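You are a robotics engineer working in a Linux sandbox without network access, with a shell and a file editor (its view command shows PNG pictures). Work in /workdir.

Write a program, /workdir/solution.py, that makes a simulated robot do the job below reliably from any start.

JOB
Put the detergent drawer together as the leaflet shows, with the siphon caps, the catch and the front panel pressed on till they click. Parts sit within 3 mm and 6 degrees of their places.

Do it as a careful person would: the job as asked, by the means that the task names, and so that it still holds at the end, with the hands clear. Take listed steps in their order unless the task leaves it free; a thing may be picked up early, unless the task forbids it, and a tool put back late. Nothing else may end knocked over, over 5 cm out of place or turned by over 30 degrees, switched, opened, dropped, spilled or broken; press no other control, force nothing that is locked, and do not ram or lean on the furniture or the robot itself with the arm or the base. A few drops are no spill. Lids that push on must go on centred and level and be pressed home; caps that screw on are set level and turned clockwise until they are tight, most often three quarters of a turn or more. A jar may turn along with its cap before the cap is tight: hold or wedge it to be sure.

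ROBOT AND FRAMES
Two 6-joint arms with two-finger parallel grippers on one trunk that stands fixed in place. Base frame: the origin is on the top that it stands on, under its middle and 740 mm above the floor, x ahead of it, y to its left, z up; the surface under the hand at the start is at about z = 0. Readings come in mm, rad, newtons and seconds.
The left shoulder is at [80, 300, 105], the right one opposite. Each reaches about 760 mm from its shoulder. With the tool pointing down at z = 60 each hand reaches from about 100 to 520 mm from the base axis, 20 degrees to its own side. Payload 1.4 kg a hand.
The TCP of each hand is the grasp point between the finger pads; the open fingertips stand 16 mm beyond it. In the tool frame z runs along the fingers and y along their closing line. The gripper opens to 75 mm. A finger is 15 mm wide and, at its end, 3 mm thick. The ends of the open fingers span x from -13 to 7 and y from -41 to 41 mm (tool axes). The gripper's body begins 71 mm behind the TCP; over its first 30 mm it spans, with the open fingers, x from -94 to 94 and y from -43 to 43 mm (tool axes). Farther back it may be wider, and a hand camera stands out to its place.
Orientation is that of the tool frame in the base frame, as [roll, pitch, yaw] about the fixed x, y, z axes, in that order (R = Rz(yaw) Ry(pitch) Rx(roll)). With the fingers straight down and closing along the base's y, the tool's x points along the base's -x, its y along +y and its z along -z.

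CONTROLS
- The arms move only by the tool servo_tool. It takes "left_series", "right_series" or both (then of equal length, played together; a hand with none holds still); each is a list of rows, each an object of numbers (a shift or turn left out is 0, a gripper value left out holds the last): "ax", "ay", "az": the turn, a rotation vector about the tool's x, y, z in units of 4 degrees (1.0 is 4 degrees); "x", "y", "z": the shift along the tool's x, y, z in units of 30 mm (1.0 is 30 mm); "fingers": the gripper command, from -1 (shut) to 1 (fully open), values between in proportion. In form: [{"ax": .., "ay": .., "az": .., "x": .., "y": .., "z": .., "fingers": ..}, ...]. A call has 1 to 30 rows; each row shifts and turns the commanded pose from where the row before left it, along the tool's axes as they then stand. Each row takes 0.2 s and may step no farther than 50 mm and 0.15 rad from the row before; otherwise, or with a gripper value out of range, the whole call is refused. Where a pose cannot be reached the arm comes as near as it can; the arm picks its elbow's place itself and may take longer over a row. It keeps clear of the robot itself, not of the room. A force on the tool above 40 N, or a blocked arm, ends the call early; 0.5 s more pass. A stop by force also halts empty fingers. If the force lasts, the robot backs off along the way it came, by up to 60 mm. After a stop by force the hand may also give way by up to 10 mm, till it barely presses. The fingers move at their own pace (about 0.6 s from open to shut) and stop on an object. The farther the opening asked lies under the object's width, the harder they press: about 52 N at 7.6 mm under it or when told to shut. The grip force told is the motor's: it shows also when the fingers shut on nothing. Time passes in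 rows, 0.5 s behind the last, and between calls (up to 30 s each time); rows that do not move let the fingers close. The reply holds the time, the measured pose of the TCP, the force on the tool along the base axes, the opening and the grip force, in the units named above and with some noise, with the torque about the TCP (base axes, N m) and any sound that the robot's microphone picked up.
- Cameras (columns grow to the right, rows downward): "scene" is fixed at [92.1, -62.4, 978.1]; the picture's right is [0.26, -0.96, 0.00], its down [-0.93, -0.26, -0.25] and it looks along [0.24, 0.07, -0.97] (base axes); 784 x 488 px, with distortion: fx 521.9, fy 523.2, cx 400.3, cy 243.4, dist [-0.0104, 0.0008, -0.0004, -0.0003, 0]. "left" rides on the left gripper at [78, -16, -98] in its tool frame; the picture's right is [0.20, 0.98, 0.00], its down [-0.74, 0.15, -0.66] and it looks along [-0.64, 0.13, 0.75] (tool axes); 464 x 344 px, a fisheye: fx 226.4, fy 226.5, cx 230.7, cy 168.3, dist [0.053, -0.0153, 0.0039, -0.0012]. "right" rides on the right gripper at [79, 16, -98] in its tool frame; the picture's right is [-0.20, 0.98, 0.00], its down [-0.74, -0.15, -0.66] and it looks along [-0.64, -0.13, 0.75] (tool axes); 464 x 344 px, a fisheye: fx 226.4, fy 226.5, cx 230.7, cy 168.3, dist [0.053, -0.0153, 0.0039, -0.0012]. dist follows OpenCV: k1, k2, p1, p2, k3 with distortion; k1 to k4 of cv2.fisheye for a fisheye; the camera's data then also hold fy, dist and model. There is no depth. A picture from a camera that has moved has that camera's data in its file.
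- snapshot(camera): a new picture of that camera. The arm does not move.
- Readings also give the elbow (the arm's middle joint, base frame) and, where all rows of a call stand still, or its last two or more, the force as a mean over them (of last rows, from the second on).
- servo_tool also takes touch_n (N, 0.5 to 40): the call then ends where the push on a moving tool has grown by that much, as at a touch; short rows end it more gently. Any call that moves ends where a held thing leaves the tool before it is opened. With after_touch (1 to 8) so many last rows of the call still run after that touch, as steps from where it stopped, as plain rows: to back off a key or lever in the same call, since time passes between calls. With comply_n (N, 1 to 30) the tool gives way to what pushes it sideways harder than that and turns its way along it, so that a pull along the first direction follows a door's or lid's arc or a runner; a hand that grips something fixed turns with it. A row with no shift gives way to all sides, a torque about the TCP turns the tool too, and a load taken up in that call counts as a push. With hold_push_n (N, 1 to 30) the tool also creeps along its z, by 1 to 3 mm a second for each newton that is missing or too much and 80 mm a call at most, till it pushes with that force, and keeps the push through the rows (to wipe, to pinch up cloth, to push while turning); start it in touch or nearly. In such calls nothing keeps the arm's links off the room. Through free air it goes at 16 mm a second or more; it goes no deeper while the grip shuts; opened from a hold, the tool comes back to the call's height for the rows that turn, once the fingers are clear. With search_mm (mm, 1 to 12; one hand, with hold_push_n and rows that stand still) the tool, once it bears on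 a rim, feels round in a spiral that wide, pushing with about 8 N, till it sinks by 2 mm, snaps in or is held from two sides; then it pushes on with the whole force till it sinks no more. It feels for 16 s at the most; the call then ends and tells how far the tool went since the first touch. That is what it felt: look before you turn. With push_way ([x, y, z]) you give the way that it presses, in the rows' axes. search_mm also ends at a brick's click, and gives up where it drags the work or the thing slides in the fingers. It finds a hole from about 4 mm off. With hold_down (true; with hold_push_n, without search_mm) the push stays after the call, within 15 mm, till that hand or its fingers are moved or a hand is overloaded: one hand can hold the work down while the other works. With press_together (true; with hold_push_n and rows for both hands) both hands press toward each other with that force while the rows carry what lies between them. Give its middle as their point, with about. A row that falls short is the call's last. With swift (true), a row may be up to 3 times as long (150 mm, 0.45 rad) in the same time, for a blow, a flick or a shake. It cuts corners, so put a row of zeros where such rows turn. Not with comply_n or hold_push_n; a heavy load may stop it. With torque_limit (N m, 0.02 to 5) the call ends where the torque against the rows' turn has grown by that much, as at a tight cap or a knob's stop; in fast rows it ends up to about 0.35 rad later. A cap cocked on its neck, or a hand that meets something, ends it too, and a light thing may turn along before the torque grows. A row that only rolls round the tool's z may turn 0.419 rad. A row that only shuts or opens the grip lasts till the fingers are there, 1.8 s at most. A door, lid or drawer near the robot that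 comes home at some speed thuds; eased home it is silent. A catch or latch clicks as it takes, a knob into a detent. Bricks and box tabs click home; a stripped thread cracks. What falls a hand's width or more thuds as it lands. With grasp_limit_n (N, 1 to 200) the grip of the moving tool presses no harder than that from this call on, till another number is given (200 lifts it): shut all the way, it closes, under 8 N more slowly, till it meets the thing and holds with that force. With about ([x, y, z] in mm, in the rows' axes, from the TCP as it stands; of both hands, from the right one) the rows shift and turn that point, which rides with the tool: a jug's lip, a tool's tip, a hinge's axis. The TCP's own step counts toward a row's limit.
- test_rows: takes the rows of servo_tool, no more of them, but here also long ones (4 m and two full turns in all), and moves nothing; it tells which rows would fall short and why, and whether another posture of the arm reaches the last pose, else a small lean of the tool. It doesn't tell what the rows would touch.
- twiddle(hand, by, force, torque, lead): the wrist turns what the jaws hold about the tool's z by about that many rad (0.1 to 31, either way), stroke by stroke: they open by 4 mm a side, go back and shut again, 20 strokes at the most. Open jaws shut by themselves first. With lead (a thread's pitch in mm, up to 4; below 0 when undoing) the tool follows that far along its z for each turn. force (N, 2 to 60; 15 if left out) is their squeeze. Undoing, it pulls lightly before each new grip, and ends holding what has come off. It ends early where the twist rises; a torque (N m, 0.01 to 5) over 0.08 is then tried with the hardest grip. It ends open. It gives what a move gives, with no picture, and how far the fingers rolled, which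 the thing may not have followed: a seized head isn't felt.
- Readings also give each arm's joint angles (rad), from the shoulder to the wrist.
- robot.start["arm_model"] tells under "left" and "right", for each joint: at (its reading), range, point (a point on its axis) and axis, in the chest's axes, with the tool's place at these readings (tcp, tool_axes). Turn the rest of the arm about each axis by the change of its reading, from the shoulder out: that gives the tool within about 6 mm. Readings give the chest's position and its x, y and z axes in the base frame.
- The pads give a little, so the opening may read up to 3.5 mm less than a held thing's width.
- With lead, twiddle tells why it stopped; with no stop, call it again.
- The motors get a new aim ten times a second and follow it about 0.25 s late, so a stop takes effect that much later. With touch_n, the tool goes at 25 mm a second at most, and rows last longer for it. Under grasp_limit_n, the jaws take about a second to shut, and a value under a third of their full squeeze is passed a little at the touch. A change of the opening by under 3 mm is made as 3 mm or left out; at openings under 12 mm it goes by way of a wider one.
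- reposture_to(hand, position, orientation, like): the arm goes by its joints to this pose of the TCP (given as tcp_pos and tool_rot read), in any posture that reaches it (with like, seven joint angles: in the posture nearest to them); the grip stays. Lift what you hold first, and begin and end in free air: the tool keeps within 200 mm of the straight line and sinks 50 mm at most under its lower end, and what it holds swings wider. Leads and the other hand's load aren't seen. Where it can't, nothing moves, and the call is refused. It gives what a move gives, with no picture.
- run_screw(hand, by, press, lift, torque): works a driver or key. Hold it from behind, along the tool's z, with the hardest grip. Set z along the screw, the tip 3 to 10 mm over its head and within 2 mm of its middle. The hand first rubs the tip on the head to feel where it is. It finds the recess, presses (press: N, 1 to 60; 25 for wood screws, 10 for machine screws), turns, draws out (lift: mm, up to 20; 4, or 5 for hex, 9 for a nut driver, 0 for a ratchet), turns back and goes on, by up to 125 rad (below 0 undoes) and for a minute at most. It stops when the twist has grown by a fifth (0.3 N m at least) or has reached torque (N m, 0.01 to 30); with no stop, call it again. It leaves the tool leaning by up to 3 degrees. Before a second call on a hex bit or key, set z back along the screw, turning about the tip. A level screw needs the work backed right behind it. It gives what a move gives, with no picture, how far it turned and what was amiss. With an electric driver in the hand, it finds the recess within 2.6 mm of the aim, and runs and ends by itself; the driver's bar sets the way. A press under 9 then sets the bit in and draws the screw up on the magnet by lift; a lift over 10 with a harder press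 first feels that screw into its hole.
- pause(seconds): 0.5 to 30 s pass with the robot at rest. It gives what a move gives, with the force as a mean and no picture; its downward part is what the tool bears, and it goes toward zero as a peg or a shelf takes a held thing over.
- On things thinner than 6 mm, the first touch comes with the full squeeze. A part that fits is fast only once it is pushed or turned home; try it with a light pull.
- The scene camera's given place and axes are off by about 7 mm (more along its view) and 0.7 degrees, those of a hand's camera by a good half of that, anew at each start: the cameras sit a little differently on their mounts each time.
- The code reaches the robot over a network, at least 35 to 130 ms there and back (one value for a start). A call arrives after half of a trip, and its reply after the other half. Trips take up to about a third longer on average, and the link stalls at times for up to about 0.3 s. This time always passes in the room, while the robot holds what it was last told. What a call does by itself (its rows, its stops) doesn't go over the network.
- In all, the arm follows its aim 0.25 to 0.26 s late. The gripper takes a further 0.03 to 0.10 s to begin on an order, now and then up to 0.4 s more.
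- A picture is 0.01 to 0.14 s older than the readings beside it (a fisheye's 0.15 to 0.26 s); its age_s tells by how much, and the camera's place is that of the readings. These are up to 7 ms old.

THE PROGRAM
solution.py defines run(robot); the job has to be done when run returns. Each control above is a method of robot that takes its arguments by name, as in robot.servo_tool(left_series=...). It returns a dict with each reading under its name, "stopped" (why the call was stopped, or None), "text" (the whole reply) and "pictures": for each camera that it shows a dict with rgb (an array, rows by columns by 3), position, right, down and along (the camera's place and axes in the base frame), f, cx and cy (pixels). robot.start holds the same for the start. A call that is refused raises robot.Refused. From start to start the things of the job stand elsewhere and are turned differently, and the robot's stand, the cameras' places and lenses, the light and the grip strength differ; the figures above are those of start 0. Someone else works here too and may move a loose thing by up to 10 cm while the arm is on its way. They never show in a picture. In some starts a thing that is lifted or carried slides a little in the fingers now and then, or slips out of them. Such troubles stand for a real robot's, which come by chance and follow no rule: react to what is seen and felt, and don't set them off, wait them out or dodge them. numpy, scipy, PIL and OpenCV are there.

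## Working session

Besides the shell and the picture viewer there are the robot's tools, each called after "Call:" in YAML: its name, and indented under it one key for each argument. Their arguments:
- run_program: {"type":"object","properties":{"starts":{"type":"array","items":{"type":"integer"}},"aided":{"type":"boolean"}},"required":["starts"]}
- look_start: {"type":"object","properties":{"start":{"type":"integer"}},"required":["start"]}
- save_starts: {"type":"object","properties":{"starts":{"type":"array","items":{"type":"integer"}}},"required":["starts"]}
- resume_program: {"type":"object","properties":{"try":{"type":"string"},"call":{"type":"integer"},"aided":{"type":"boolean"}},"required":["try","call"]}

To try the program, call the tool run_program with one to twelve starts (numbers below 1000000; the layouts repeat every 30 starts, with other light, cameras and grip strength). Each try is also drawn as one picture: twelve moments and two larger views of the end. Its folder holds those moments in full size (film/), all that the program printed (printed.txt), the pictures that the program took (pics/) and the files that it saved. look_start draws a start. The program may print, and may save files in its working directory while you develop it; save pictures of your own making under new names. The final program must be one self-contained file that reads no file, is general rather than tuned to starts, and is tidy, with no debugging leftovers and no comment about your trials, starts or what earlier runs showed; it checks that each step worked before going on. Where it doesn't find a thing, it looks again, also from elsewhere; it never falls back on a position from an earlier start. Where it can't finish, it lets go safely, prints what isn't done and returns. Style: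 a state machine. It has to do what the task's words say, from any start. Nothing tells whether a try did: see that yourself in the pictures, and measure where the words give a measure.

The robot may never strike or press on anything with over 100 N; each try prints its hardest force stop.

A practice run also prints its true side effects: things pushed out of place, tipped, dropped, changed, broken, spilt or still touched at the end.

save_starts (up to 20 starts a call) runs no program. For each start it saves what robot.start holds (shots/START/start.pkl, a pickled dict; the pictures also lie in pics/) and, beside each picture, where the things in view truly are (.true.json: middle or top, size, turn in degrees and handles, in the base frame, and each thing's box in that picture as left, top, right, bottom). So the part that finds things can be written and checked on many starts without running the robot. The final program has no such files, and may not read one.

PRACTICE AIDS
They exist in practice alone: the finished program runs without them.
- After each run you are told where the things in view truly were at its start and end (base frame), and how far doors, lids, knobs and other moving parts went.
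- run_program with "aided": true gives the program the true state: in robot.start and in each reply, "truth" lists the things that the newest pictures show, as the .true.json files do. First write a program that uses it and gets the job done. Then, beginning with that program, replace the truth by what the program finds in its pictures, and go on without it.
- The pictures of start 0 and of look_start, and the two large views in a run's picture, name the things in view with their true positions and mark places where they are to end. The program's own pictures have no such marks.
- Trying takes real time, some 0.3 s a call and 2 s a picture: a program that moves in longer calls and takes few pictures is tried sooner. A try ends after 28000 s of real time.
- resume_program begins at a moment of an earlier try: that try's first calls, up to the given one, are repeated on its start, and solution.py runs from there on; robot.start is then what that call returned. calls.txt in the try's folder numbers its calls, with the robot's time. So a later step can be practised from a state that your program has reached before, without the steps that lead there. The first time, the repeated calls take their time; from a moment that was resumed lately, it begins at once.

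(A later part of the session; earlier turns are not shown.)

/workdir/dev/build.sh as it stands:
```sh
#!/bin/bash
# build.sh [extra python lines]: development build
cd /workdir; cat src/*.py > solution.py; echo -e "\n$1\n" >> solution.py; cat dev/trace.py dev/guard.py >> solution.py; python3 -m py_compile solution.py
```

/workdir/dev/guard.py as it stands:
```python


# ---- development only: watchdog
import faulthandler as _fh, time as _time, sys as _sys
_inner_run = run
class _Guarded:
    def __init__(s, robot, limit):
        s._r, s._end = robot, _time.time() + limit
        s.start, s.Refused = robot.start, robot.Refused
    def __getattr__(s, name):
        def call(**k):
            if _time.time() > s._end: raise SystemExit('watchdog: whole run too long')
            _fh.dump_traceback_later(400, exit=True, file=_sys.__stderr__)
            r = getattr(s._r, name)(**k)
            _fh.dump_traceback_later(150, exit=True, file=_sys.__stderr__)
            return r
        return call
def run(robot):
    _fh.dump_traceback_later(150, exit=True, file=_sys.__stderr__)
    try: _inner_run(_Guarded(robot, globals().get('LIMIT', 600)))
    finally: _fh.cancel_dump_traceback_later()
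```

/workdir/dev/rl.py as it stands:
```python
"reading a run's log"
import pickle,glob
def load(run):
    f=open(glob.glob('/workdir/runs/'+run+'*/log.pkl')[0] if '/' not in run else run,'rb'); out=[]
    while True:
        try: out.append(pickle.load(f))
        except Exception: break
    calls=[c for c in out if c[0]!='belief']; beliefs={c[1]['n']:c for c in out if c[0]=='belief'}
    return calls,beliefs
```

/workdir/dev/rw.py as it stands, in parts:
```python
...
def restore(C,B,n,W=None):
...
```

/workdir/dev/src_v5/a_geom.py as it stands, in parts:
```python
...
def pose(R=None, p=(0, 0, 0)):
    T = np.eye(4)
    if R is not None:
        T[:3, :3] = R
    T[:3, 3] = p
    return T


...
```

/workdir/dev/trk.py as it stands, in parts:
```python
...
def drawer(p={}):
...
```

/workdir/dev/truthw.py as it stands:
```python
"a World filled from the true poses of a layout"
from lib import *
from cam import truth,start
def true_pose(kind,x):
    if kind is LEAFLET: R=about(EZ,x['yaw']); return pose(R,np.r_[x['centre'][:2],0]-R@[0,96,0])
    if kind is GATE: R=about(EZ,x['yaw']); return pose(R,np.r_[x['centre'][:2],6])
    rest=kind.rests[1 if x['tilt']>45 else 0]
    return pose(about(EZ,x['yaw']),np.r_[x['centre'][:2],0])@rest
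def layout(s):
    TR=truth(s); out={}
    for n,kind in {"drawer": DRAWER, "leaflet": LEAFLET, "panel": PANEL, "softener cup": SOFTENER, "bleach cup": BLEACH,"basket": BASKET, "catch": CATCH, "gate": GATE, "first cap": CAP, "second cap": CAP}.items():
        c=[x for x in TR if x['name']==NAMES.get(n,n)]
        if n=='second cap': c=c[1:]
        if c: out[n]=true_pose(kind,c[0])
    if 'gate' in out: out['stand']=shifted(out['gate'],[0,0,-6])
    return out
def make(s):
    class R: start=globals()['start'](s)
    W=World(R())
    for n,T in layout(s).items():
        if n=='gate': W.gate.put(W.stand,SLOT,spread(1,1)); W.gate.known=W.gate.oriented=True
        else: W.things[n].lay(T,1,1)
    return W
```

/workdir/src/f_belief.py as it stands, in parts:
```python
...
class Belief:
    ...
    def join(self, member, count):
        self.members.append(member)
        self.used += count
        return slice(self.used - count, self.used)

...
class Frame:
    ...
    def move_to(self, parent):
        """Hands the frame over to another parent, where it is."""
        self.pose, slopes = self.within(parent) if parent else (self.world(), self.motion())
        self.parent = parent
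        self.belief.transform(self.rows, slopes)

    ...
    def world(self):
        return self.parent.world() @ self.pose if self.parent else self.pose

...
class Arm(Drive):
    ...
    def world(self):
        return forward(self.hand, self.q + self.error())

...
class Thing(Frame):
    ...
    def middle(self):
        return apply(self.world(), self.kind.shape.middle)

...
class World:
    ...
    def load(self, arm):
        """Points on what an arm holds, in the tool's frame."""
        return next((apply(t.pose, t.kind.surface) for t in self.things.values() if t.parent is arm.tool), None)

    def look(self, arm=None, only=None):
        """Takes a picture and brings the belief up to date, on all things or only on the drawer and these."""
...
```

View /workdir/view/a.png

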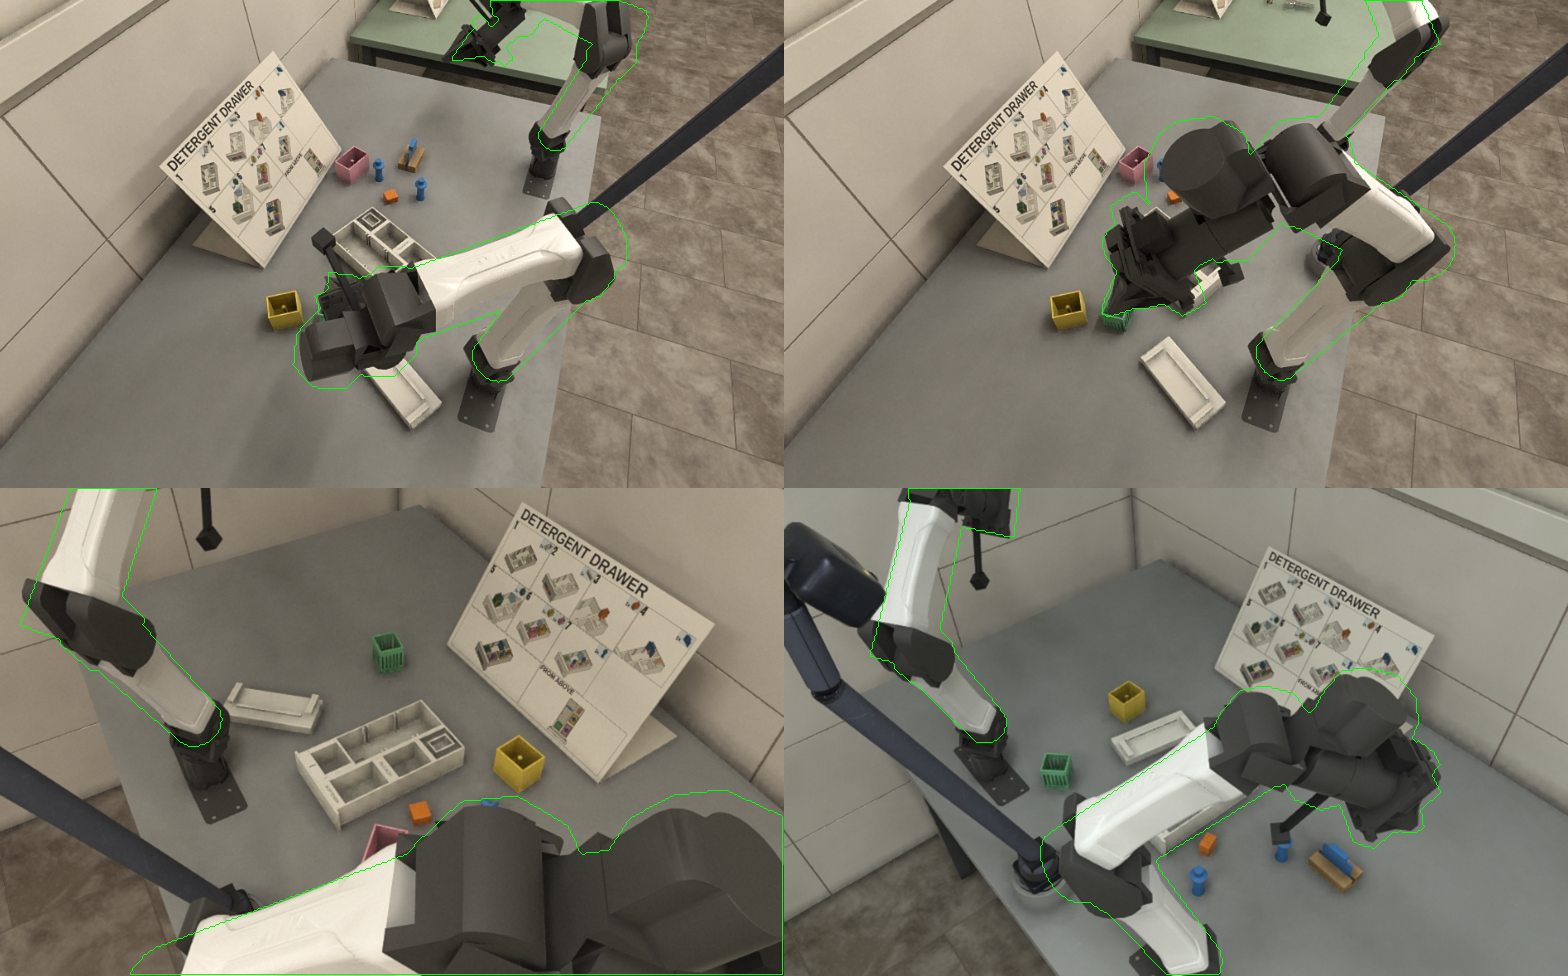

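```bash
cd /workdir/dev; cat > gates.py <<'E'
from rw import *
N={156:131,157:240,158:172,159:178,160:190,161:348,162:342,164:308,165:231,167:126}
for s in map(int,sys.argv[1:]):
    C,B=load('022_start%d'%s); W=None; out=[]
    for n in [n for n in sorted(B) if n>=N[s]][:7]:
        W,arm,only=restore(C,B,n,W)
        for t in W.things.values(): t.confirmed=True
        g=W.gate; g.known=False; g.move_to(None); t0=time.time(); W.look(arm,[W.stand,g])
        x=[x for x in C[n][2].get('truth',[]) if x['name']=='liquid gate']; d=[x for x in C[n][2].get('truth',[]) if x['name']=='detergent drawer']
        bias=W.drawer.middle()-d[0]['centre'] if d else 0
        o='%d%s '%(n,'h' if arm else 's')
        if not x: o+='(hidden)'
        if g.known:
            T=g.world(); o+='%s %.2f'%('slot x%.0f'%g.pose[0,3] if g.parent else 'free',g.score)
            if x: o+=' d%.0f t%.0f/%.0f'%(np.linalg.norm(g.middle()-bias-x[0]['centre']),np.degrees(np.arccos(np.clip(T[2,2],-1,1))),x[0]['tilt'])
        else: o+='?'
        out.append(o)
    print(s,' | '.join(out),flush=True); del C,B
E
(python3 gates.py 156 157 158 159 160 > /tmp/g1.txt 2>&1 &); python3 gates.py 161 162 164 165 167 > /tmp/g2.txt 2>&1; sleep 10; cat /tmp/g1.txt /tmp/g2.txt
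(python3 surv.py '*15?' > /tmp/s1.txt 2>&1; python3 surv.py '*145' >> /tmp/s1.txt 2>&1; python3 surv.py '*16[67]' >> /tmp/s1.txt 2>&1) & cd /workdir/dev; python3 surv.py '*16[0-5]' > /tmp/s2.txt 2>&1; wait; cat /tmp/s1.txt /tmp/s2.txt
```

```text
156 131s free 0.80 d7 t178/180 | 133h free 0.74 d7 t173/180 | 135h free 0.59 d5 t180/180 | 137h free 0.69 d5 t180/180 | 139h free 0.56 d5 t180/180 | 141h ? | 143h free 0.71 d4 t180/180
157 240s ? | 242h free 0.79 d10 t85/85 | 244h free 0.71 d11 t85/85 | 248h free 0.81 d10 t85/85 | 250h free 0.81 d8 t85/85 | 255h free 0.77 d10 t85/85 | 257h free 0.79 d9 t85/85
158 172s slot x-14 0.86 d8 t3/3 | 174h slot x-16 0.70 d8 t3/3 | 176h slot x-16 0.77 d8 t2/3 | 178h ? | 180h slot x-15 0.78 d8 t3/3 | 182h ? | 184h ?
161 348s slot x-14 0.84 d4 t3/6 | 350h slot x-17 0.75 d3 t6/6 | 352h slot x-16 0.72 d3 t5/6 | 354h ? | 356h slot x-16 0.71 d3 t5/6 | 358h ? | 360h ?
162 342s ? | 344h slot x35 0.72 d5 t6/6 | 346h slot x36 0.75 d5 t6/6 | 348h slot x35 0.70 d5 t6/6 | 350h ? | 352h ? | 354h ?
164 308s slot x3 0.75 d3 t2/6 | 310h slot x5 0.67 d4 t6/6 | 312h slot x5 0.70 d4 t5/6 | 314h slot x4 0.73 d4 t4/6 | 316h ? | 318h ? | 320h slot x5 0.80 d4 t5/6
165 231s slot x18 0.94 d2 t2/2 | 233h slot x19 0.74 d1 t2/2 | 235h slot x20 0.78 d2 t2/2 | 237h slot x20 0.78 d1 t2/2 | 239h slot x20 0.83 d2 t1/2 | 241h ? | 243h ?
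167 126s slot x42 0.73 d9 t6/11 | 128h slot x48 0.75 d2 t11/11 | 130h slot x48 0.77 d2 t11/11 | 132h slot x47 0.71 d2 t11/11 | 134h slot x47 0.83 d2 t11/11 | 136h ? | 139h slot x49 0.56 d2 t9/11
156 19s drawer ****** panel *-**-* gate ****-* |
157 14s drawer *****- panel ..**-* gate ****-- | softener cup:14 ****** gate:16 ****-- second cap:14 ****--
158 19s drawer ***-** panel .***** gate *-*--* |
159 19s drawer .****- panel .***** gate .....* | gate:7 .....* first cap:5 .....* second cap:? ......
145 13s drawer ****** panel *****- gate ***-** |
166 15s drawer ****** panel *-**-* gate .****- |
167 7s drawer ****** panel **-*-* gate ***-** |
160 23s drawer .***** panel ...*-* gate ..*--* | panel:1 ...*-* gate:2 ..*--*
161 14s drawer ****** panel ****-* gate ***--* |
162 15s drawer ****** panel *-**-* gate ****-- |
163 14s drawer ****** panel ****** gate ***--* |
164 12s drawer *****- panel **-*-* gate ....** | gate:2 ....** first cap:1 ....** second cap:? ......
165 19s drawer ****** panel *-.*-* gate ****-* | panel:2 *-.*-*
```

```bash
cd /workdir; dev/build.sh "LIMIT=7000\nOVERLAYS=True"; cd dev; python3 smoke.py 0 2>&1 | tail -3; (python3 fake.py 'range(0,15)' > /tmp/k1.txt 2>&1 &); python3 fake.py 'range(15,30)' > /tmp/k2.txt 2>&1; sleep 15; cat /tmp/k1.txt /tmp/k2.txt | cut -c1-150
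```

```text
[194 0s] finish second cap cpu 18
[196 0s] plans/taps panel:3/3 catch:1/0 gate:1/0 basket:1/0 bleach:1/0 softener:1/0 first:1/0 second:2/0
0 rows 2047 calls 196 pics 114 sim 527 cpu 18
1 rows 2407 calls 229 pics 128 sim 619 cpu 20
2 rows 2591 calls 244 pics 137 sim 665 cpu 24
3 rows 2296 calls 218 pics 121 sim 590 cpu 20 noway:catch
4 rows 2435 calls 233 pics 130 sim 627 cpu 18
5 rows 1880 calls 180 pics 107 sim 484 cpu 9
6 rows 1985 calls 185 pics 107 sim 508 cpu 14
7 rows 2287 calls 217 pics 123 sim 588 cpu 15
8 rows 2065 calls 197 pics 107 sim 531 cpu 12
9 rows 1908 calls 183 pics 107 sim 491 cpu 8
10 rows 2121 calls 201 pics 116 sim 545 cpu 14
11 rows 1954 calls 182 pics 107 sim 500 cpu 9
12 rows 2417 calls 229 pics 130 sim 621 cpu 17
13 rows 2529 calls 242 pics 137 sim 651 cpu 21 noway:basket
15 rows 2364 calls 222 pics 123 sim 606 cpu 21
16 rows 2397 calls 231 pics 130 sim 618 cpu 18
17 rows 1813 calls 171 pics 96 sim 465 cpu 10 nohelper:softener cup nohelper:second cap
18 rows 2041 calls 187 pics 107 sim 520 cpu 10
19 rows 1970 calls 184 pics 107 sim 504 cpu 14
20 rows 1981 calls 186 pics 107 sim 508 cpu 11
21 rows 2243 calls 214 pics 122 sim 577 cpu 18
22 rows 2202 calls 204 pics 116 sim 563 cpu 15
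23 rows 1806 calls 171 pics 100 sim 464 cpu 11
24 rows 1979 calls 185 pics 107 sim 507 cpu 12
25 rows 1945 calls 186 pics 108 sim 501 cpu 11
26 rows 2432 calls 230 pics 128 sim 624 cpu 19
27 rows 2232 calls 214 pics 122 sim 575 cpu 17
28 rows 2057 calls 198 pics 114 sim 530 cpu 13
29 rows 2046 calls 188 pics 107 sim 522 cpu 10
```

```bash
cd /workdir; cp -r src dev/src_v6; dev/build.sh "LIMIT=7000\nOVERLAYS=True\nDROP_CHANCE={'panel':0.15,'catch':0.15,'gate':0.8,'basket':0.15,'bleach cup':0.15,'softener cup':0.15,'first cap':0.15,'second cap':0.15}\n$(cat dev/drops.py)"; tail -1 /tmp/k1.txt
```

```text
14 rows 2136 calls 203 pics 116 sim 549 cpu 14
```

Call:
run_program:
  starts: [168,169,170,171,172,173,174,175,176,177,178,179]
  aided: true

```text
start 168: the program ran to its end; ended at 715 s after 376 calls; force stops 0; side effects: none; picture: runs/023_start168/film.png
truly, at the start (base frame, mm): detergent drawer middle [357.0, -29.0, 23.0], turned 85.0 degrees; softener cup middle [259.0, -187.0, 28.0], turned 93.0 degrees; bleach cup middle [397.0, 202.0, 28.0], turned -66.0 degrees; tablet basket middle [428.0, 321.0, 28.0], turned 84.0 degrees; liquid gate middle [398.0, -310.0, 37.0], turned -90.0 degrees; siphon cap middle [203.0, -297.0, 34.0], turned -90.0 degrees; siphon cap middle [339.0, -173.0, 34.0], turned -107.0 degrees; release catch middle [414.0, -139.0, 14.0], turned -103.0 degrees; drawer front panel middle [200.0, 181.0, 15.0], turned 110.0 degrees; detergent drawer leaflet middle [714.0, 128.0, 133.0], turned -90.0 degrees
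truly, at the end (base frame, mm): detergent drawer middle [352.0, -27.0, 23.0], turned 86.0 degrees; softener cup middle [415.0, 6.0, 32.0], turned 86.0 degrees; bleach cup middle [327.0, 11.0, 32.0], turned -94.0 degrees; tablet basket middle [427.0, -62.0, 32.0], turned 87.0 degrees; liquid gate middle [285.0, -53.0, 35.0], turned -94.0 degrees; siphon cap middle [327.0, 11.0, 43.0], turned -4.0 degrees; siphon cap middle [415.0, 6.0, 43.0], turned 100.0 degrees; release catch middle [262.0, 15.0, 48.0], turned -93.0 degrees; drawer front panel middle [477.0, -35.0, 36.0], turned 86.0 degrees
drops {'gate': ('lift', 0.6956820834048643)}
[160 312s] DROP gate lift [ 395. -309.   99.]
halted: right arm: dropped on purpose
[162 315s] recover gate cpu 40
[162 315s] lose gate cpu 40
[163 317s] search gate cpu 40
[372 701s] finish second cap cpu 92
[375 715s] plans/taps panel:3/3 catch:1/0 gate:2/0 basket:1/0 bleach:1/0 softener:1/1 first:1/0 second:1/0

start 169: the program ran to its end; ended at 831 s after 462 calls; force stops 1, the hardest at 40 N; side effects: none; picture: runs/023_start169/film.png
truly, at the start (base frame, mm): detergent drawer middle [361.0, 28.0, 23.0], turned -101.0 degrees; softener cup middle [221.0, -270.0, 28.0], turned -147.0 degrees; bleach cup middle [524.0, 202.0, 28.0], turned -137.0 degrees; tablet basket middle [372.0, 207.0, 28.0], turned -60.0 degrees; liquid gate middle [398.0, -310.0, 37.0], turned -90.0 degrees; siphon cap middle [162.0, -173.0, 34.0], turned -97.0 degrees; siphon cap middle [463.0, -230.0, 14.0], turned 94.0 degrees; release catch middle [333.0, -152.0, 14.0], turned -123.0 degrees; drawer front panel middle [219.0, 224.0, 36.0], turned -77.0 degrees; detergent drawer leaflet middle [702.0, 2.0, 133.0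], turned -91.0 degrees
truly, at the end (base frame, mm): detergent drawer middle [368.0, 28.0, 23.0], turned -102.0 degrees; softener cup middle [300.0, 6.0, 32.0], turned -102.0 degrees; bleach cup middle [386.0, -13.0, 32.0], turned -102.0 degrees; tablet basket middle [299.0, 73.0, 32.0], turned -102.0 degrees; liquid gate middle [437.0, 43.0, 35.0], turned 78.0 degrees; siphon cap middle [386.0, -13.0, 43.0], turned -122.0 degrees; siphon cap middle [300.0, 6.0, 43.0], turned -44.0 degrees; release catch middle [450.0, -26.0, 48.0], turned -102.0 degrees; drawer front panel middle [245.0, 54.0, 36.0], turned -102.0 degrees
drops {'gate': ('carry', 0.9706807427240332), 'basket': ('lift', 0.3928327712130196), 'bleach cup': ('lift', 0.9962101550919276)}
[103 197s] DROP gate carry [427.  -5. 160.]
halted: right arm: dropped on purpose
[105 200s] recover gate cpu 23
[105 200s] lose gate cpu 23
[106 201s] search gate cpu 23
[181 332s] DROP basket lift [362. 217.  65.]
halted: left arm: dropped on purpose
[183 334s] recover basket cpu 37
[183 334s] lose basket cpu 37
[184 336s] search basket cpu 38
[237 424s] DROP bleach cup lift [525. 214. 122.]
halted: left arm: dropped on purpose
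[239 426s] recover bleach cup cpu 45
[239 426s] lose bleach cup cpu 45
[240 428s] search bleach cup cpu 45
halted: left arm: stopped in row 9 (left hand): the force on the tool passed its limit at 40 N (the readings are from after the stop); the commanded pose is now the measured one
[261 464s] recover bleach cup cpu 48
[262 467s] inspect bleach cup cpu 48
[420 749s] inspect second cap cpu 78
[458 817s] finish second cap cpu 84
[461 831s] plans/taps panel:1/3 catch:1/0 gate:3/0 basket:2/0 bleach:3/0 softener:2/0 first:2/0 second:3/1

start 170: the program ran to its end; ended at 926 s after 504 calls; force stops 0; side effects: none; picture: runs/023_start170/film.png
truly, at the start (base frame, mm): detergent drawer middle [328.0, 93.0, 23.0], turned -66.0 degrees; softener cup middle [579.0, -204.0, 28.0], turned 14.0 degrees; bleach cup middle [523.0, 253.0, 28.0], turned 37.0 degrees; tablet basket middle [411.0, 438.0, 28.0], turned 103.0 degrees; liquid gate middle [398.0, -210.0, 37.0], turned -90.0 degrees; siphon cap middle [295.0, -172.0, 34.0], turned -119.0 degrees; siphon cap middle [343.0, -74.0, 34.0], turned -85.0 degrees; release catch middle [508.0, -14.0, 10.0], turned -152.0 degrees; drawer front panel middle [346.0, 279.0, 15.0], turned 3.0 degrees; detergent drawer leaflet middle [695.0, 182.0, 133.0], turned -96.0 degrees
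truly, at the end (base frame, mm): detergent drawer middle [338.0, 92.0, 23.0], turned -67.0 degrees; softener cup middle [297.0, 33.0, 32.0], turned 113.0 degrees; bleach cup middle [377.0, 68.0, 32.0], turned -67.0 degrees; tablet basket middle [256.0, 89.0, 32.0], turned -66.0 degrees; liquid gate middle [386.0, 144.0, 35.0], turned -67.0 degrees; siphon cap middle [297.0, 33.0, 43.0], turned -131.0 degrees; siphon cap middle [377.0, 68.0, 43.0], turned 167.0 degrees; release catch middle [437.0, 95.0, 48.0], turned -67.0 degrees; drawer front panel middle [223.0, 42.0, 36.0], turned -67.0 degrees
drops {'panel': ('lift', 0.9860509183875801), 'gate': ('lift', 0.6222746080023058), 'softener cup': ('lift', 0.9974385792661715), 'second cap': ('lift', 0.8695178568254609)}
[21 56s] DROP panel lift [348. 271. 113.]
halted: left arm: dropped on purpose
[23 59s] recover panel cpu 14
[23 59s] lose panel cpu 14
[24 61s] search panel cpu 14
halted: right arm: stopped in row 3 (right hand): the arm was blocked; the commanded pose is now the measured one
[167 325s] recover catch cpu 37
[173 330s] push catch cpu 37
[197 381s] DROP gate lift [ 390. -220.   86.]
halted: right arm: dropped on purpose
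[199 384s] recover gate cpu 39
[199 384s] lose gate cpu 39
[200 385s] search gate cpu 39
[316 582s] DROP softener cup lift [ 576. -212.  124.]
halted: right arm: dropped on purpose
[318 585s] recover softener cup cpu 53
[318 585s] lose softener cup cpu 53
[319 587s] search softener cup cpu 53
[412 754s] DROP second cap lift [ 289. -178.  120.]
halted: right arm: dropped on purpose
[414 757s] recover second cap cpu 66
[414 757s] lose second cap cpu 66
[415 759s] search second cap cpu 66
[500 911s] finish second cap cpu 80
[503 926s] plans/taps panel:4/3 catch:2/0 gate:2/0 basket:1/0 bleach:1/0 softener:2/0 first:1/0 second:4/0

start 171: the program ran to its end; ended at 894 s after 503 calls; force stops 0; side effects: none; picture: runs/023_start171/film.png
truly, at the start (base frame, mm): detergent drawer middle [326.0, -11.0, 23.0], turned -94.0 degrees; softener cup middle [183.0, -337.0, 28.0], turned 96.0 degrees; bleach cup middle [552.0, -164.0, 28.0], turned -77.0 degrees; tablet basket middle [511.0, 28.0, 28.0], turned -163.0 degrees; liquid gate middle [398.0, -310.0, 37.0], turned -90.0 degrees; siphon cap middle [302.0, -204.0, 14.0], turned 86.0 degrees; siphon cap middle [462.0, -214.0, 34.0], turned -64.0 degrees; release catch middle [355.0, -129.0, 10.0], turned -147.0 degrees; drawer front panel middle [276.0, 206.0, 15.0], turned -90.0 degrees; detergent drawer leaflet middle [710.0, 9.0, 133.0], turned -88.0 degrees
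truly, at the end (base frame, mm): detergent drawer middle [331.0, -9.0, 23.0], turned -92.0 degrees; softener cup middle [268.0, -44.0, 32.0], turned -92.0 degrees; bleach cup middle [357.0, -46.0, 32.0], turned -92.0 degrees; tablet basket middle [256.0, 22.0, 32.0], turned -92.0 degrees; liquid gate middle [397.0, 18.0, 35.0], turned -92.0 degrees; siphon cap middle [357.0, -46.0, 43.0], turned -75.0 degrees; siphon cap middle [268.0, -44.0, 43.0], turned -28.0 degrees; release catch middle [421.0, -49.0, 48.0], turned -91.0 degrees; drawer front panel middle [205.0, -5.0, 36.0], turned -92.0 degrees
drops {'gate': ('lift', 0.6119765424264146), 'softener cup': ('lift', 0.6502747562430087)}
[56 117s]   NO ROUTE left
[210 400s] DROP gate lift [ 412. -308.   84.]
halted: right arm: dropped on purpose
[212 403s] recover gate cpu 73
[212 403s] lose gate cpu 73
[213 405s] search gate cpu 73
[338 604s] DROP softener cup lift [ 194. -340.   85.]
halted: right arm: dropped on purpose
[340 607s] recover softener cup cpu 90
[340 607s] lose softener cup cpu 90
[341 608s] search softener cup cpu 90
[499 880s] finish second cap cpu 124
[502 894s] plans/taps panel:2/3 catch:2/3 gate:2/0 basket:1/0 bleach:1/0 softener:2/0 first:2/0 second:2/0

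start 172: the program ran to its end; ended at 1115 s after 667 calls; force stops 0; side effects: none; picture: runs/023_start172/film.png
truly, at the start (base frame, mm): detergent drawer middle [298.0, 53.0, 23.0], turned -116.0 degrees; softener cup middle [218.0, -147.0, 28.0], turned -1.0 degrees; bleach cup middle [273.0, 287.0, 28.0], turned -96.0 degrees; tablet basket middle [291.0, 452.0, 28.0], turned -161.0 degrees; liquid gate middle [398.0, -260.0, 37.0], turned -90.0 degrees; siphon cap middle [326.0, -212.0, 14.0], turned -49.0 degrees; siphon cap middle [438.0, -152.0, 34.0], turned -86.0 degrees; release catch middle [303.0, -134.0, 10.0], turned 40.0 degrees; drawer front panel middle [369.0, 271.0, 36.0], turned -107.0 degrees; detergent drawer leaflet middle [605.0, 75.0, 133.0], turned -95.0 degrees
truly, at the end (base frame, mm): detergent drawer middle [301.0, 53.0, 23.0], turned -115.0 degrees; softener cup middle [230.0, 46.0, 32.0], turned 65.0 degrees; bleach cup middle [311.0, 9.0, 32.0], turned 65.0 degrees; tablet basket middle [244.0, 112.0, 32.0], turned 65.0 degrees; liquid gate middle [373.0, 52.0, 35.0], turned -115.0 degrees; siphon cap middle [230.0, 46.0, 43.0], turned 69.0 degrees; siphon cap middle [311.0, 9.0, 43.0], turned -50.0 degrees; release catch middle [369.0, -19.0, 48.0], turned 65.0 degrees; drawer front panel middle [188.0, 106.0, 36.0], turned -115.0 degrees
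drops {'gate': ('lift', 0.5985410252946213)}
[200 393s] DROP gate lift [ 405. -254.   87.]
halted: right arm: dropped on purpose
[202 396s] recover gate cpu 48
[202 396s] lose gate cpu 48
[203 397s] search gate cpu 48
[422 697s] put_away basket cpu 79
[663 1100s] finish second cap cpu 114
[666 1115s] plans/taps panel:1/3 catch:3/0 gate:5/0 basket:8/0 bleach:1/0 softener:1/0 first:1/0 second:2/0

start 173: the program ran to its end; ended at 695 s after 415 calls; force stops 0; side effects: none; picture: runs/023_start173/film.png
truly, at the start (base frame, mm): detergent drawer middle [347.0, 10.0, 23.0], turned -62.0 degrees; softener cup middle [547.0, -257.0, 28.0], turned 106.0 degrees; bleach cup middle [459.0, 240.0, 28.0], turned -151.0 degrees; tablet basket middle [109.0, 165.0, 28.0], turned 156.0 degrees; liquid gate middle [398.0, -310.0, 37.0], turned -90.0 degrees; siphon cap middle [231.0, -171.0, 14.0], turned 35.0 degrees; siphon cap middle [462.0, -230.0, 34.0], turned -90.0 degrees; release catch middle [470.0, -145.0, 14.0], turned -63.0 degrees; drawer front panel middle [313.0, 256.0, 36.0], turned -85.0 degrees; detergent drawer leaflet middle [633.0, 20.0, 133.0], turned -95.0 degrees
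truly, at the end (base frame, mm): detergent drawer middle [348.0, 14.0, 23.0], turned -60.0 degrees; softener cup middle [313.0, -49.0, 32.0], turned -59.0 degrees; bleach cup middle [389.0, -4.0, 32.0], turned 120.0 degrees; tablet basket middle [267.0, 0.0, 32.0], turned 121.0 degrees; liquid gate middle [390.0, 72.0, 35.0], turned 120.0 degrees; siphon cap middle [389.0, -4.0, 43.0], turned -85.0 degrees; siphon cap middle [313.0, -49.0, 43.0], turned -74.0 degrees; release catch middle [446.0, 29.0, 48.0], turned -58.0 degrees; drawer front panel middle [240.0, -50.0, 36.0], turned -60.0 degrees
drops {'gate': ('lift', 0.3382736340543836), 'bleach cup': ('lift', 0.43199108811698256)}
[98 192s] DROP gate lift [ 397. -309.   66.]
halted: right arm: dropped on purpose
[100 195s] recover gate cpu 27
[100 195s] lose gate cpu 27
[101 196s] search gate cpu 27
[187 331s] DROP bleach cup lift [457. 239.  65.]
halted: left arm: dropped on purpose
[189 334s] recover bleach cup cpu 37
[189 334s] lose bleach cup cpu 37
[190 335s] search bleach cup cpu 37
[412 684s] finish second cap cpu 74
[414 695s] plans/taps panel:1/3 catch:1/0 gate:2/0 basket:1/0 bleach:2/0 softener:1/0 first:3/0 second:1/0

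start 174: the program ran to its end; ended at 1004 s after 562 calls; force stops 0; side effects: none; picture: runs/023_start174/film.png
truly, at the start (base frame, mm): detergent drawer middle [308.0, -7.0, 23.0], turned -85.0 degrees; softener cup middle [192.0, -214.0, 28.0], turned 11.0 degrees; bleach cup middle [542.0, 180.0, 28.0], turned -18.0 degrees; tablet basket middle [398.0, 329.0, 28.0], turned -175.0 degrees; liquid gate middle [398.0, -310.0, 37.0], turned -90.0 degrees; siphon cap middle [255.0, -332.0, 14.0], turned -150.0 degrees; siphon cap middle [495.0, -163.0, 34.0], turned -90.0 degrees; release catch middle [265.0, -165.0, 14.0], turned -77.0 degrees; drawer front panel middle [365.0, 193.0, 15.0], turned -170.0 degrees; detergent drawer leaflet middle [704.0, -52.0, 133.0], turned -89.0 degrees
truly, at the end (base frame, mm): detergent drawer middle [314.0, -4.0, 23.0], turned -85.0 degrees; softener cup middle [256.0, -45.0, 32.0], turned 95.0 degrees; bleach cup middle [344.0, -38.0, 32.0], turned -85.0 degrees; tablet basket middle [236.0, 19.0, 32.0], turned -85.0 degrees; liquid gate middle [377.0, 31.0, 35.0], turned -85.0 degrees; siphon cap middle [256.0, -45.0, 43.0], turned -56.0 degrees; siphon cap middle [344.0, -38.0, 43.0], turned 157.0 degrees; release catch middle [409.0, -32.0, 48.0], turned -86.0 degrees; drawer front panel middle [189.0, -15.0, 36.0], turned -85.0 degrees
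drops {'gate': ('lift', 0.8921112145669097), 'softener cup': ('lift', 0.6438470494799333)}
[142 257s] DROP gate lift [ 418. -297.  111.]
halted: right arm: dropped on purpose
[144 259s] recover gate cpu 28
[144 259s] lose gate cpu 28
[145 261s] search gate cpu 28
[274 469s] DROP softener cup lift [ 207. -208.  100.]
halted: right arm: dropped on purpose
[276 472s] recover softener cup cpu 44
[276 472s] lose softener cup cpu 44
[277 473s] search softener cup cpu 44
[423 718s] put_away softener cup cpu 113
[558 990s] finish second cap cpu 161
[561 1004s] plans/taps panel:2/3 catch:1/0 gate:2/0 basket:1/0 bleach:1/0 softener:5/0 first:1/0 second:2/0

start 175: the program ran to its end; ended at 1254 s after 619 calls; force stops 0; side effects: none; picture: runs/023_start175/film.png
truly, at the start (base frame, mm): detergent drawer middle [352.0, -15.0, 23.0], turned -90.0 degrees; softener cup middle [182.0, -195.0, 28.0], turned -122.0 degrees; bleach cup middle [401.0, 247.0, 28.0], turned 40.0 degrees; tablet basket middle [490.0, 123.0, 28.0], turned -66.0 degrees; liquid gate middle [398.0, -310.0, 37.0], turned -90.0 degrees; siphon cap middle [290.0, -192.0, 34.0], turned -69.0 degrees; siphon cap middle [534.0, -119.0, 34.0], turned -86.0 degrees; release catch middle [423.0, -145.0, 10.0], turned -116.0 degrees; drawer front panel middle [230.0, 155.0, 15.0], turned -31.0 degrees; detergent drawer leaflet middle [686.0, -7.0, 133.0], turned -90.0 degrees
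truly, at the end (base frame, mm): detergent drawer middle [362.0, -20.0, 23.0], turned -90.0 degrees; softener cup middle [300.0, -57.0, 32.0], turned -89.0 degrees; bleach cup middle [389.0, -56.0, 32.0], turned -90.0 degrees; tablet basket middle [285.0, 9.0, 32.0], turned -90.0 degrees; liquid gate middle [426.0, 10.0, 35.0], turned 90.0 degrees; siphon cap middle [389.0, -56.0, 43.0], turned 174.0 degrees; siphon cap middle [320.0, -63.0, 42.0], turned 144.0 degrees; release catch middle [454.0, -56.0, 48.0], turned -89.0 degrees; drawer front panel middle [236.0, -21.0, 36.0], turned -90.0 degrees
drops {'gate': ('carry', 0.8381988152993738), 'second cap': ('carry', 0.6457092106348827)}
[38 84s] search panel cpu 18
[175 335s] push catch cpu 42
[204 390s] DROP gate carry [455. -80. 137.]
halted: right arm: dropped on purpose
[206 393s] recover gate cpu 45
[206 393s] lose gate cpu 45
[207 395s] search gate cpu 45
[211 406s] sweep gate cpu 49
[220 431s] inspect gate cpu 51
[447 799s] DROP second cap carry [428. -59. 142.]
halted: right arm: dropped on purpose
[449 803s] recover second cap cpu 86
[449 803s] lose second cap cpu 86
[450 804s] search second cap cpu 86
[472 855s] search second cap cpu 94
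[495 914s] search second cap cpu 103
[520 983s] search second cap cpu 110
[531 1013s]   NO ROUTE left
[543 1046s] search second cap cpu 121
[567 1111s] search second cap cpu 130
[591 1172s] search second cap cpu 138
[604 1207s]   NO ROUTE left
[616 1244s] give_up second cap cpu 145
[616 1244s] finish second cap cpu 145
not done: second cap
[618 1254s] plans/taps panel:5/3 catch:3/0 gate:4/0 basket:1/0 bleach:1/0 softener:1/0 first:1/0

start 176: the program ran to its end; ended at 1489 s after 683 calls; force stops 0; side effects: none; picture: runs/023_start176/film.png
truly, at the start (base frame, mm): detergent drawer middle [247.0, 81.0, 23.0], turned -89.0 degrees; softener cup middle [254.0, -50.0, 28.0], turned 120.0 degrees; bleach cup middle [243.0, 465.0, 28.0], turned -148.0 degrees; tablet basket middle [482.0, 272.0, 28.0], turned 149.0 degrees; liquid gate middle [348.0, -210.0, 37.0], turned -90.0 degrees; siphon cap middle [255.0, -168.0, 14.0], turned -37.0 degrees; siphon cap middle [482.0, -18.0, 14.0], turned 69.0 degrees; release catch middle [352.0, -74.0, 14.0], turned -103.0 degrees; drawer front panel middle [335.0, 287.0, 15.0], turned 32.0 degrees; detergent drawer leaflet middle [642.0, 179.0, 133.0], turned -93.0 degrees
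truly, at the end (base frame, mm): detergent drawer middle [247.0, 80.0, 23.0], turned -89.0 degrees; softener cup middle [185.0, 43.0, 32.0], turned -89.0 degrees; bleach cup middle [274.0, 44.0, 32.0], turned 91.0 degrees; tablet basket middle [170.0, 108.0, 32.0], turned 91.0 degrees; liquid gate middle [311.0, 110.0, 35.0], turned -89.0 degrees; siphon cap middle [185.0, 43.0, 43.0], turned -10.0 degrees; siphon cap middle [274.0, 44.0, 43.0], turned -56.0 degrees; release catch middle [339.0, 45.0, 48.0], turned 91.0 degrees; drawer front panel middle [285.0, 179.0, 35.0], turned 1.0 degrees
drops {'catch': ('carry', 0.48056032728067144), 'gate': ('lift', 0.30461405933237684), 'second cap': ('carry', 0.5339487473097246)}
halted: left arm: stopped in row 8 (left hand): the held thing left the tool; the commanded pose is now the measured one
[78 152s] recover panel cpu 22
[78 152s] lose panel cpu 22
[79 154s] search panel cpu 22
[101 217s] search panel cpu 43
[126 296s] search panel cpu 68
[151 376s] search panel cpu 89
[176 456s] search panel cpu 109
[202 545s] search panel cpu 138
[228 630s] give_up panel cpu 162
[244 664s] DROP catch carry [364. -42. 112.]
halted: right arm: dropped on purpose
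[246 667s] recover catch cpu 165
[246 667s] lose catch cpu 165
[247 669s] search catch cpu 165
[354 874s] DROP gate lift [ 351. -222.   53.]
halted: right arm: dropped on purpose
[356 877s] recover gate cpu 192
[356 877s] lose gate cpu 192
[357 879s] search gate cpu 192
[591 1291s] DROP second cap carry [255. -82. 127.]
halted: right arm: dropped on purpose
[593 1293s] recover second cap cpu 247
[593 1293s] lose second cap cpu 247
[594 1295s] search second cap cpu 247
[680 1478s] finish second cap cpu 283
not done: panel
[682 1489s] plans/taps catch:4/1 gate:2/0 basket:1/0 bleach:1/0 softener:1/1 first:2/0 second:5/0

start 177: the program ran to its end; ended at 1261 s after 684 calls; force stops 0; side effects: none; picture: runs/023_start177/film.png
truly, at the start (base frame, mm): detergent drawer middle [360.0, 0.0, 23.0], turned -90.0 degrees; softener cup middle [182.0, -138.0, 28.0], turned -100.0 degrees; bleach cup middle [463.0, 207.0, 28.0], turned 106.0 degrees; tablet basket middle [564.0, 325.0, 28.0], turned -90.0 degrees; liquid gate middle [398.0, -310.0, 37.0], turned -90.0 degrees; siphon cap middle [276.0, -193.0, 34.0], turned -100.0 degrees; siphon cap middle [360.0, -235.0, 14.0], turned -174.0 degrees; release catch middle [371.0, -125.0, 10.0], turned -90.0 degrees; drawer front panel middle [286.0, 171.0, 15.0], turned -14.0 degrees; detergent drawer leaflet middle [617.0, -96.0, 133.0], turned -93.0 degrees
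truly, at the end (base frame, mm): detergent drawer middle [365.0, 3.0, 23.0], turned -89.0 degrees; softener cup middle [303.0, -35.0, 32.0], turned -89.0 degrees; bleach cup middle [392.0, -33.0, 32.0], turned 91.0 degrees; tablet basket middle [288.0, 31.0, 32.0], turned -89.0 degrees; liquid gate middle [429.0, 33.0, 35.0], turned 91.0 degrees; siphon cap middle [392.0, -33.0, 43.0], turned -95.0 degrees; siphon cap middle [303.0, -35.0, 43.0], turned 161.0 degrees; release catch middle [457.0, -32.0, 48.0], turned -89.0 degrees; drawer front panel middle [239.0, 1.0, 36.0], turned -89.0 degrees
drops {'gate': ('lift', 0.3233429839168949), 'basket': ('lift', 0.6500966006573656)}
halted: left arm: stopped in row 12 (left hand): the held thing left the tool; the commanded pose is now the measured one
[71 147s] recover panel cpu 22
[71 147s] lose panel cpu 22
[72 149s] search panel cpu 22
halted: left arm: stopped in row 6 (left hand): the held thing left the tool; the commanded pose is now the measured one
[109 216s] recover panel cpu 29
[109 216s] lose panel cpu 29
[110 218s] search panel cpu 29
halted: left arm: stopped in row 8 (left hand): the held thing left the tool; the commanded pose is now the measured one
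[130 261s] recover panel cpu 33
[130 261s] lose panel cpu 33
[131 263s] search panel cpu 33
[156 316s] search panel cpu 45
[294 567s] DROP gate lift [ 429. -295.   68.]
halted: right arm: dropped on purpose
[296 570s] recover gate cpu 68
[296 570s] lose gate cpu 68
[297 571s] search gate cpu 68
[376 709s] DROP basket lift [561. 349.  82.]
halted: left arm: dropped on purpose
[378 712s] recover basket cpu 82
[378 712s] lose basket cpu 82
[379 714s] search basket cpu 82
[681 1250s] finish second cap cpu 131
[683 1261s] plans/taps panel:11/3 catch:2/1 gate:3/0 basket:4/0 bleach:1/0 softener:1/0 first:1/0 second:3/0

start 178: the program ran to its end; ended at 961 s after 503 calls; force stops 0; side effects: none; picture: runs/023_start178/film.png
truly, at the start (base frame, mm): detergent drawer middle [369.0, 101.0, 23.0], turned -89.0 degrees; softener cup middle [204.0, -209.0, 28.0], turned 126.0 degrees; bleach cup middle [490.0, -39.0, 28.0], turned -122.0 degrees; tablet basket middle [350.0, 423.0, 28.0], turned 80.0 degrees; liquid gate middle [398.0, -210.0, 37.0], turned -90.0 degrees; siphon cap middle [323.0, -72.0, 34.0], turned -114.0 degrees; siphon cap middle [527.0, -138.0, 14.0], turned -88.0 degrees; release catch middle [402.0, -66.0, 14.0], turned -74.0 degrees; drawer front panel middle [225.0, 272.0, 15.0], turned -1.0 degrees; detergent drawer leaflet middle [709.0, 30.0, 133.0], turned -89.0 degrees
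truly, at the end (base frame, mm): detergent drawer middle [375.0, 95.0, 23.0], turned -90.0 degrees; softener cup middle [314.0, 58.0, 32.0], turned -90.0 degrees; bleach cup middle [402.0, 58.0, 32.0], turned -89.0 degrees; tablet basket middle [298.0, 124.0, 32.0], turned -90.0 degrees; liquid gate middle [439.0, 125.0, 35.0], turned 90.0 degrees; siphon cap middle [402.0, 58.0, 43.0], turned -98.0 degrees; siphon cap middle [314.0, 58.0, 43.0], turned -54.0 degrees; release catch middle [467.0, 59.0, 48.0], turned -89.0 degrees; drawer front panel middle [249.0, 94.0, 36.0], turned -90.0 degrees
drops {'gate': ('carry', 0.7305474327883196), 'bleach cup': ('carry', 0.9190756666868973), 'softener cup': ('lift', 0.7593982334582443), 'second cap': ('lift', 0.5642971008284774)}
[151 285s] DROP gate carry [474. -29. 127.]
halted: right arm: dropped on purpose
[153 289s] recover gate cpu 33
[153 289s] lose gate cpu 33
[154 290s] search gate cpu 33
[250 467s] DROP bleach cup carry [432.  35. 121.]
halted: left arm: dropped on purpose
[252 470s] recover bleach cup cpu 49
[252 470s] lose bleach cup cpu 49
[253 472s] search bleach cup cpu 50
[322 603s] DROP softener cup lift [ 211. -207.  101.]
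halted: right arm: dropped on purpose
[324 606s] recover softener cup cpu 63
[324 606s] lose softener cup cpu 63
[325 608s] search softener cup cpu 63
[410 773s] DROP second cap lift [ 554. -131.   58.]
halted: left arm: dropped on purpose
[412 776s] recover second cap cpu 81
[412 776s] lose second cap cpu 81
[413 778s] search second cap cpu 81
[499 947s] finish second cap cpu 111
[502 961s] plans/taps panel:3/3 catch:1/1 gate:3/0 basket:1/0 bleach:3/0 softener:2/0 first:1/0 second:4/0

start 179: the program ran to its end; ended at 1092 s after 552 calls; force stops 0; side effects: none; picture: runs/023_start179/film.png
truly, at the start (base frame, mm): detergent drawer middle [353.0, -11.0, 23.0], turned -88.0 degrees; softener cup middle [164.0, -338.0, 28.0], turned 90.0 degrees; bleach cup middle [253.0, 266.0, 28.0], turned -123.0 degrees; tablet basket middle [363.0, 248.0, 28.0], turned -125.0 degrees; liquid gate middle [398.0, -310.0, 37.0], turned -90.0 degrees; siphon cap middle [198.0, -240.0, 34.0], turned -114.0 degrees; siphon cap middle [464.0, -161.0, 34.0], turned -65.0 degrees; release catch middle [372.0, -180.0, 14.0], turned -73.0 degrees; drawer front panel middle [269.0, 121.0, 15.0], turned 4.0 degrees; detergent drawer leaflet middle [619.0, -76.0, 133.0], turned -84.0 degrees
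truly, at the end (base frame, mm): detergent drawer middle [356.0, 1.0, 23.0], turned -91.0 degrees; softener cup middle [294.0, -34.0, 32.0], turned -91.0 degrees; bleach cup middle [383.0, -36.0, 32.0], turned 89.0 degrees; tablet basket middle [280.0, 32.0, 32.0], turned 89.0 degrees; liquid gate middle [422.0, 30.0, 35.0], turned -91.0 degrees; siphon cap middle [383.0, -36.0, 43.0], turned -130.0 degrees; siphon cap middle [294.0, -34.0, 43.0], turned -51.0 degrees; release catch middle [448.0, -36.0, 48.0], turned 89.0 degrees; drawer front panel middle [231.0, 3.0, 36.0], turned -90.0 degrees
drops {'gate': ('carry', 0.33712912298052705), 'bleach cup': ('carry', 0.494556047923544), 'first cap': ('lift', 0.6063719439584143)}
[166 366s] DROP gate carry [ 415. -237.  128.]
halted: right arm: dropped on purpose
[168 369s] recover gate cpu 53
[168 369s] lose gate cpu 53
[169 371s] search gate cpu 53
[275 574s] DROP bleach cup carry [304. 171. 139.]
halted: left arm: dropped on purpose
[277 577s] recover bleach cup cpu 70
[277 577s] lose bleach cup cpu 70
[278 578s] search bleach cup cpu 70
[407 818s] DROP first cap lift [ 212. -241.   95.]
halted: right arm: dropped on purpose
[409 821s] recover first cap cpu 90
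[409 821s] lose first cap cpu 90
[410 823s] search first cap cpu 90
[549 1081s] finish second cap cpu 119
[551 1092s] plans/taps panel:3/3 catch:1/0 gate:3/0 basket:1/0 bleach:4/0 softener:1/0 first:3/0 second:1/5
```

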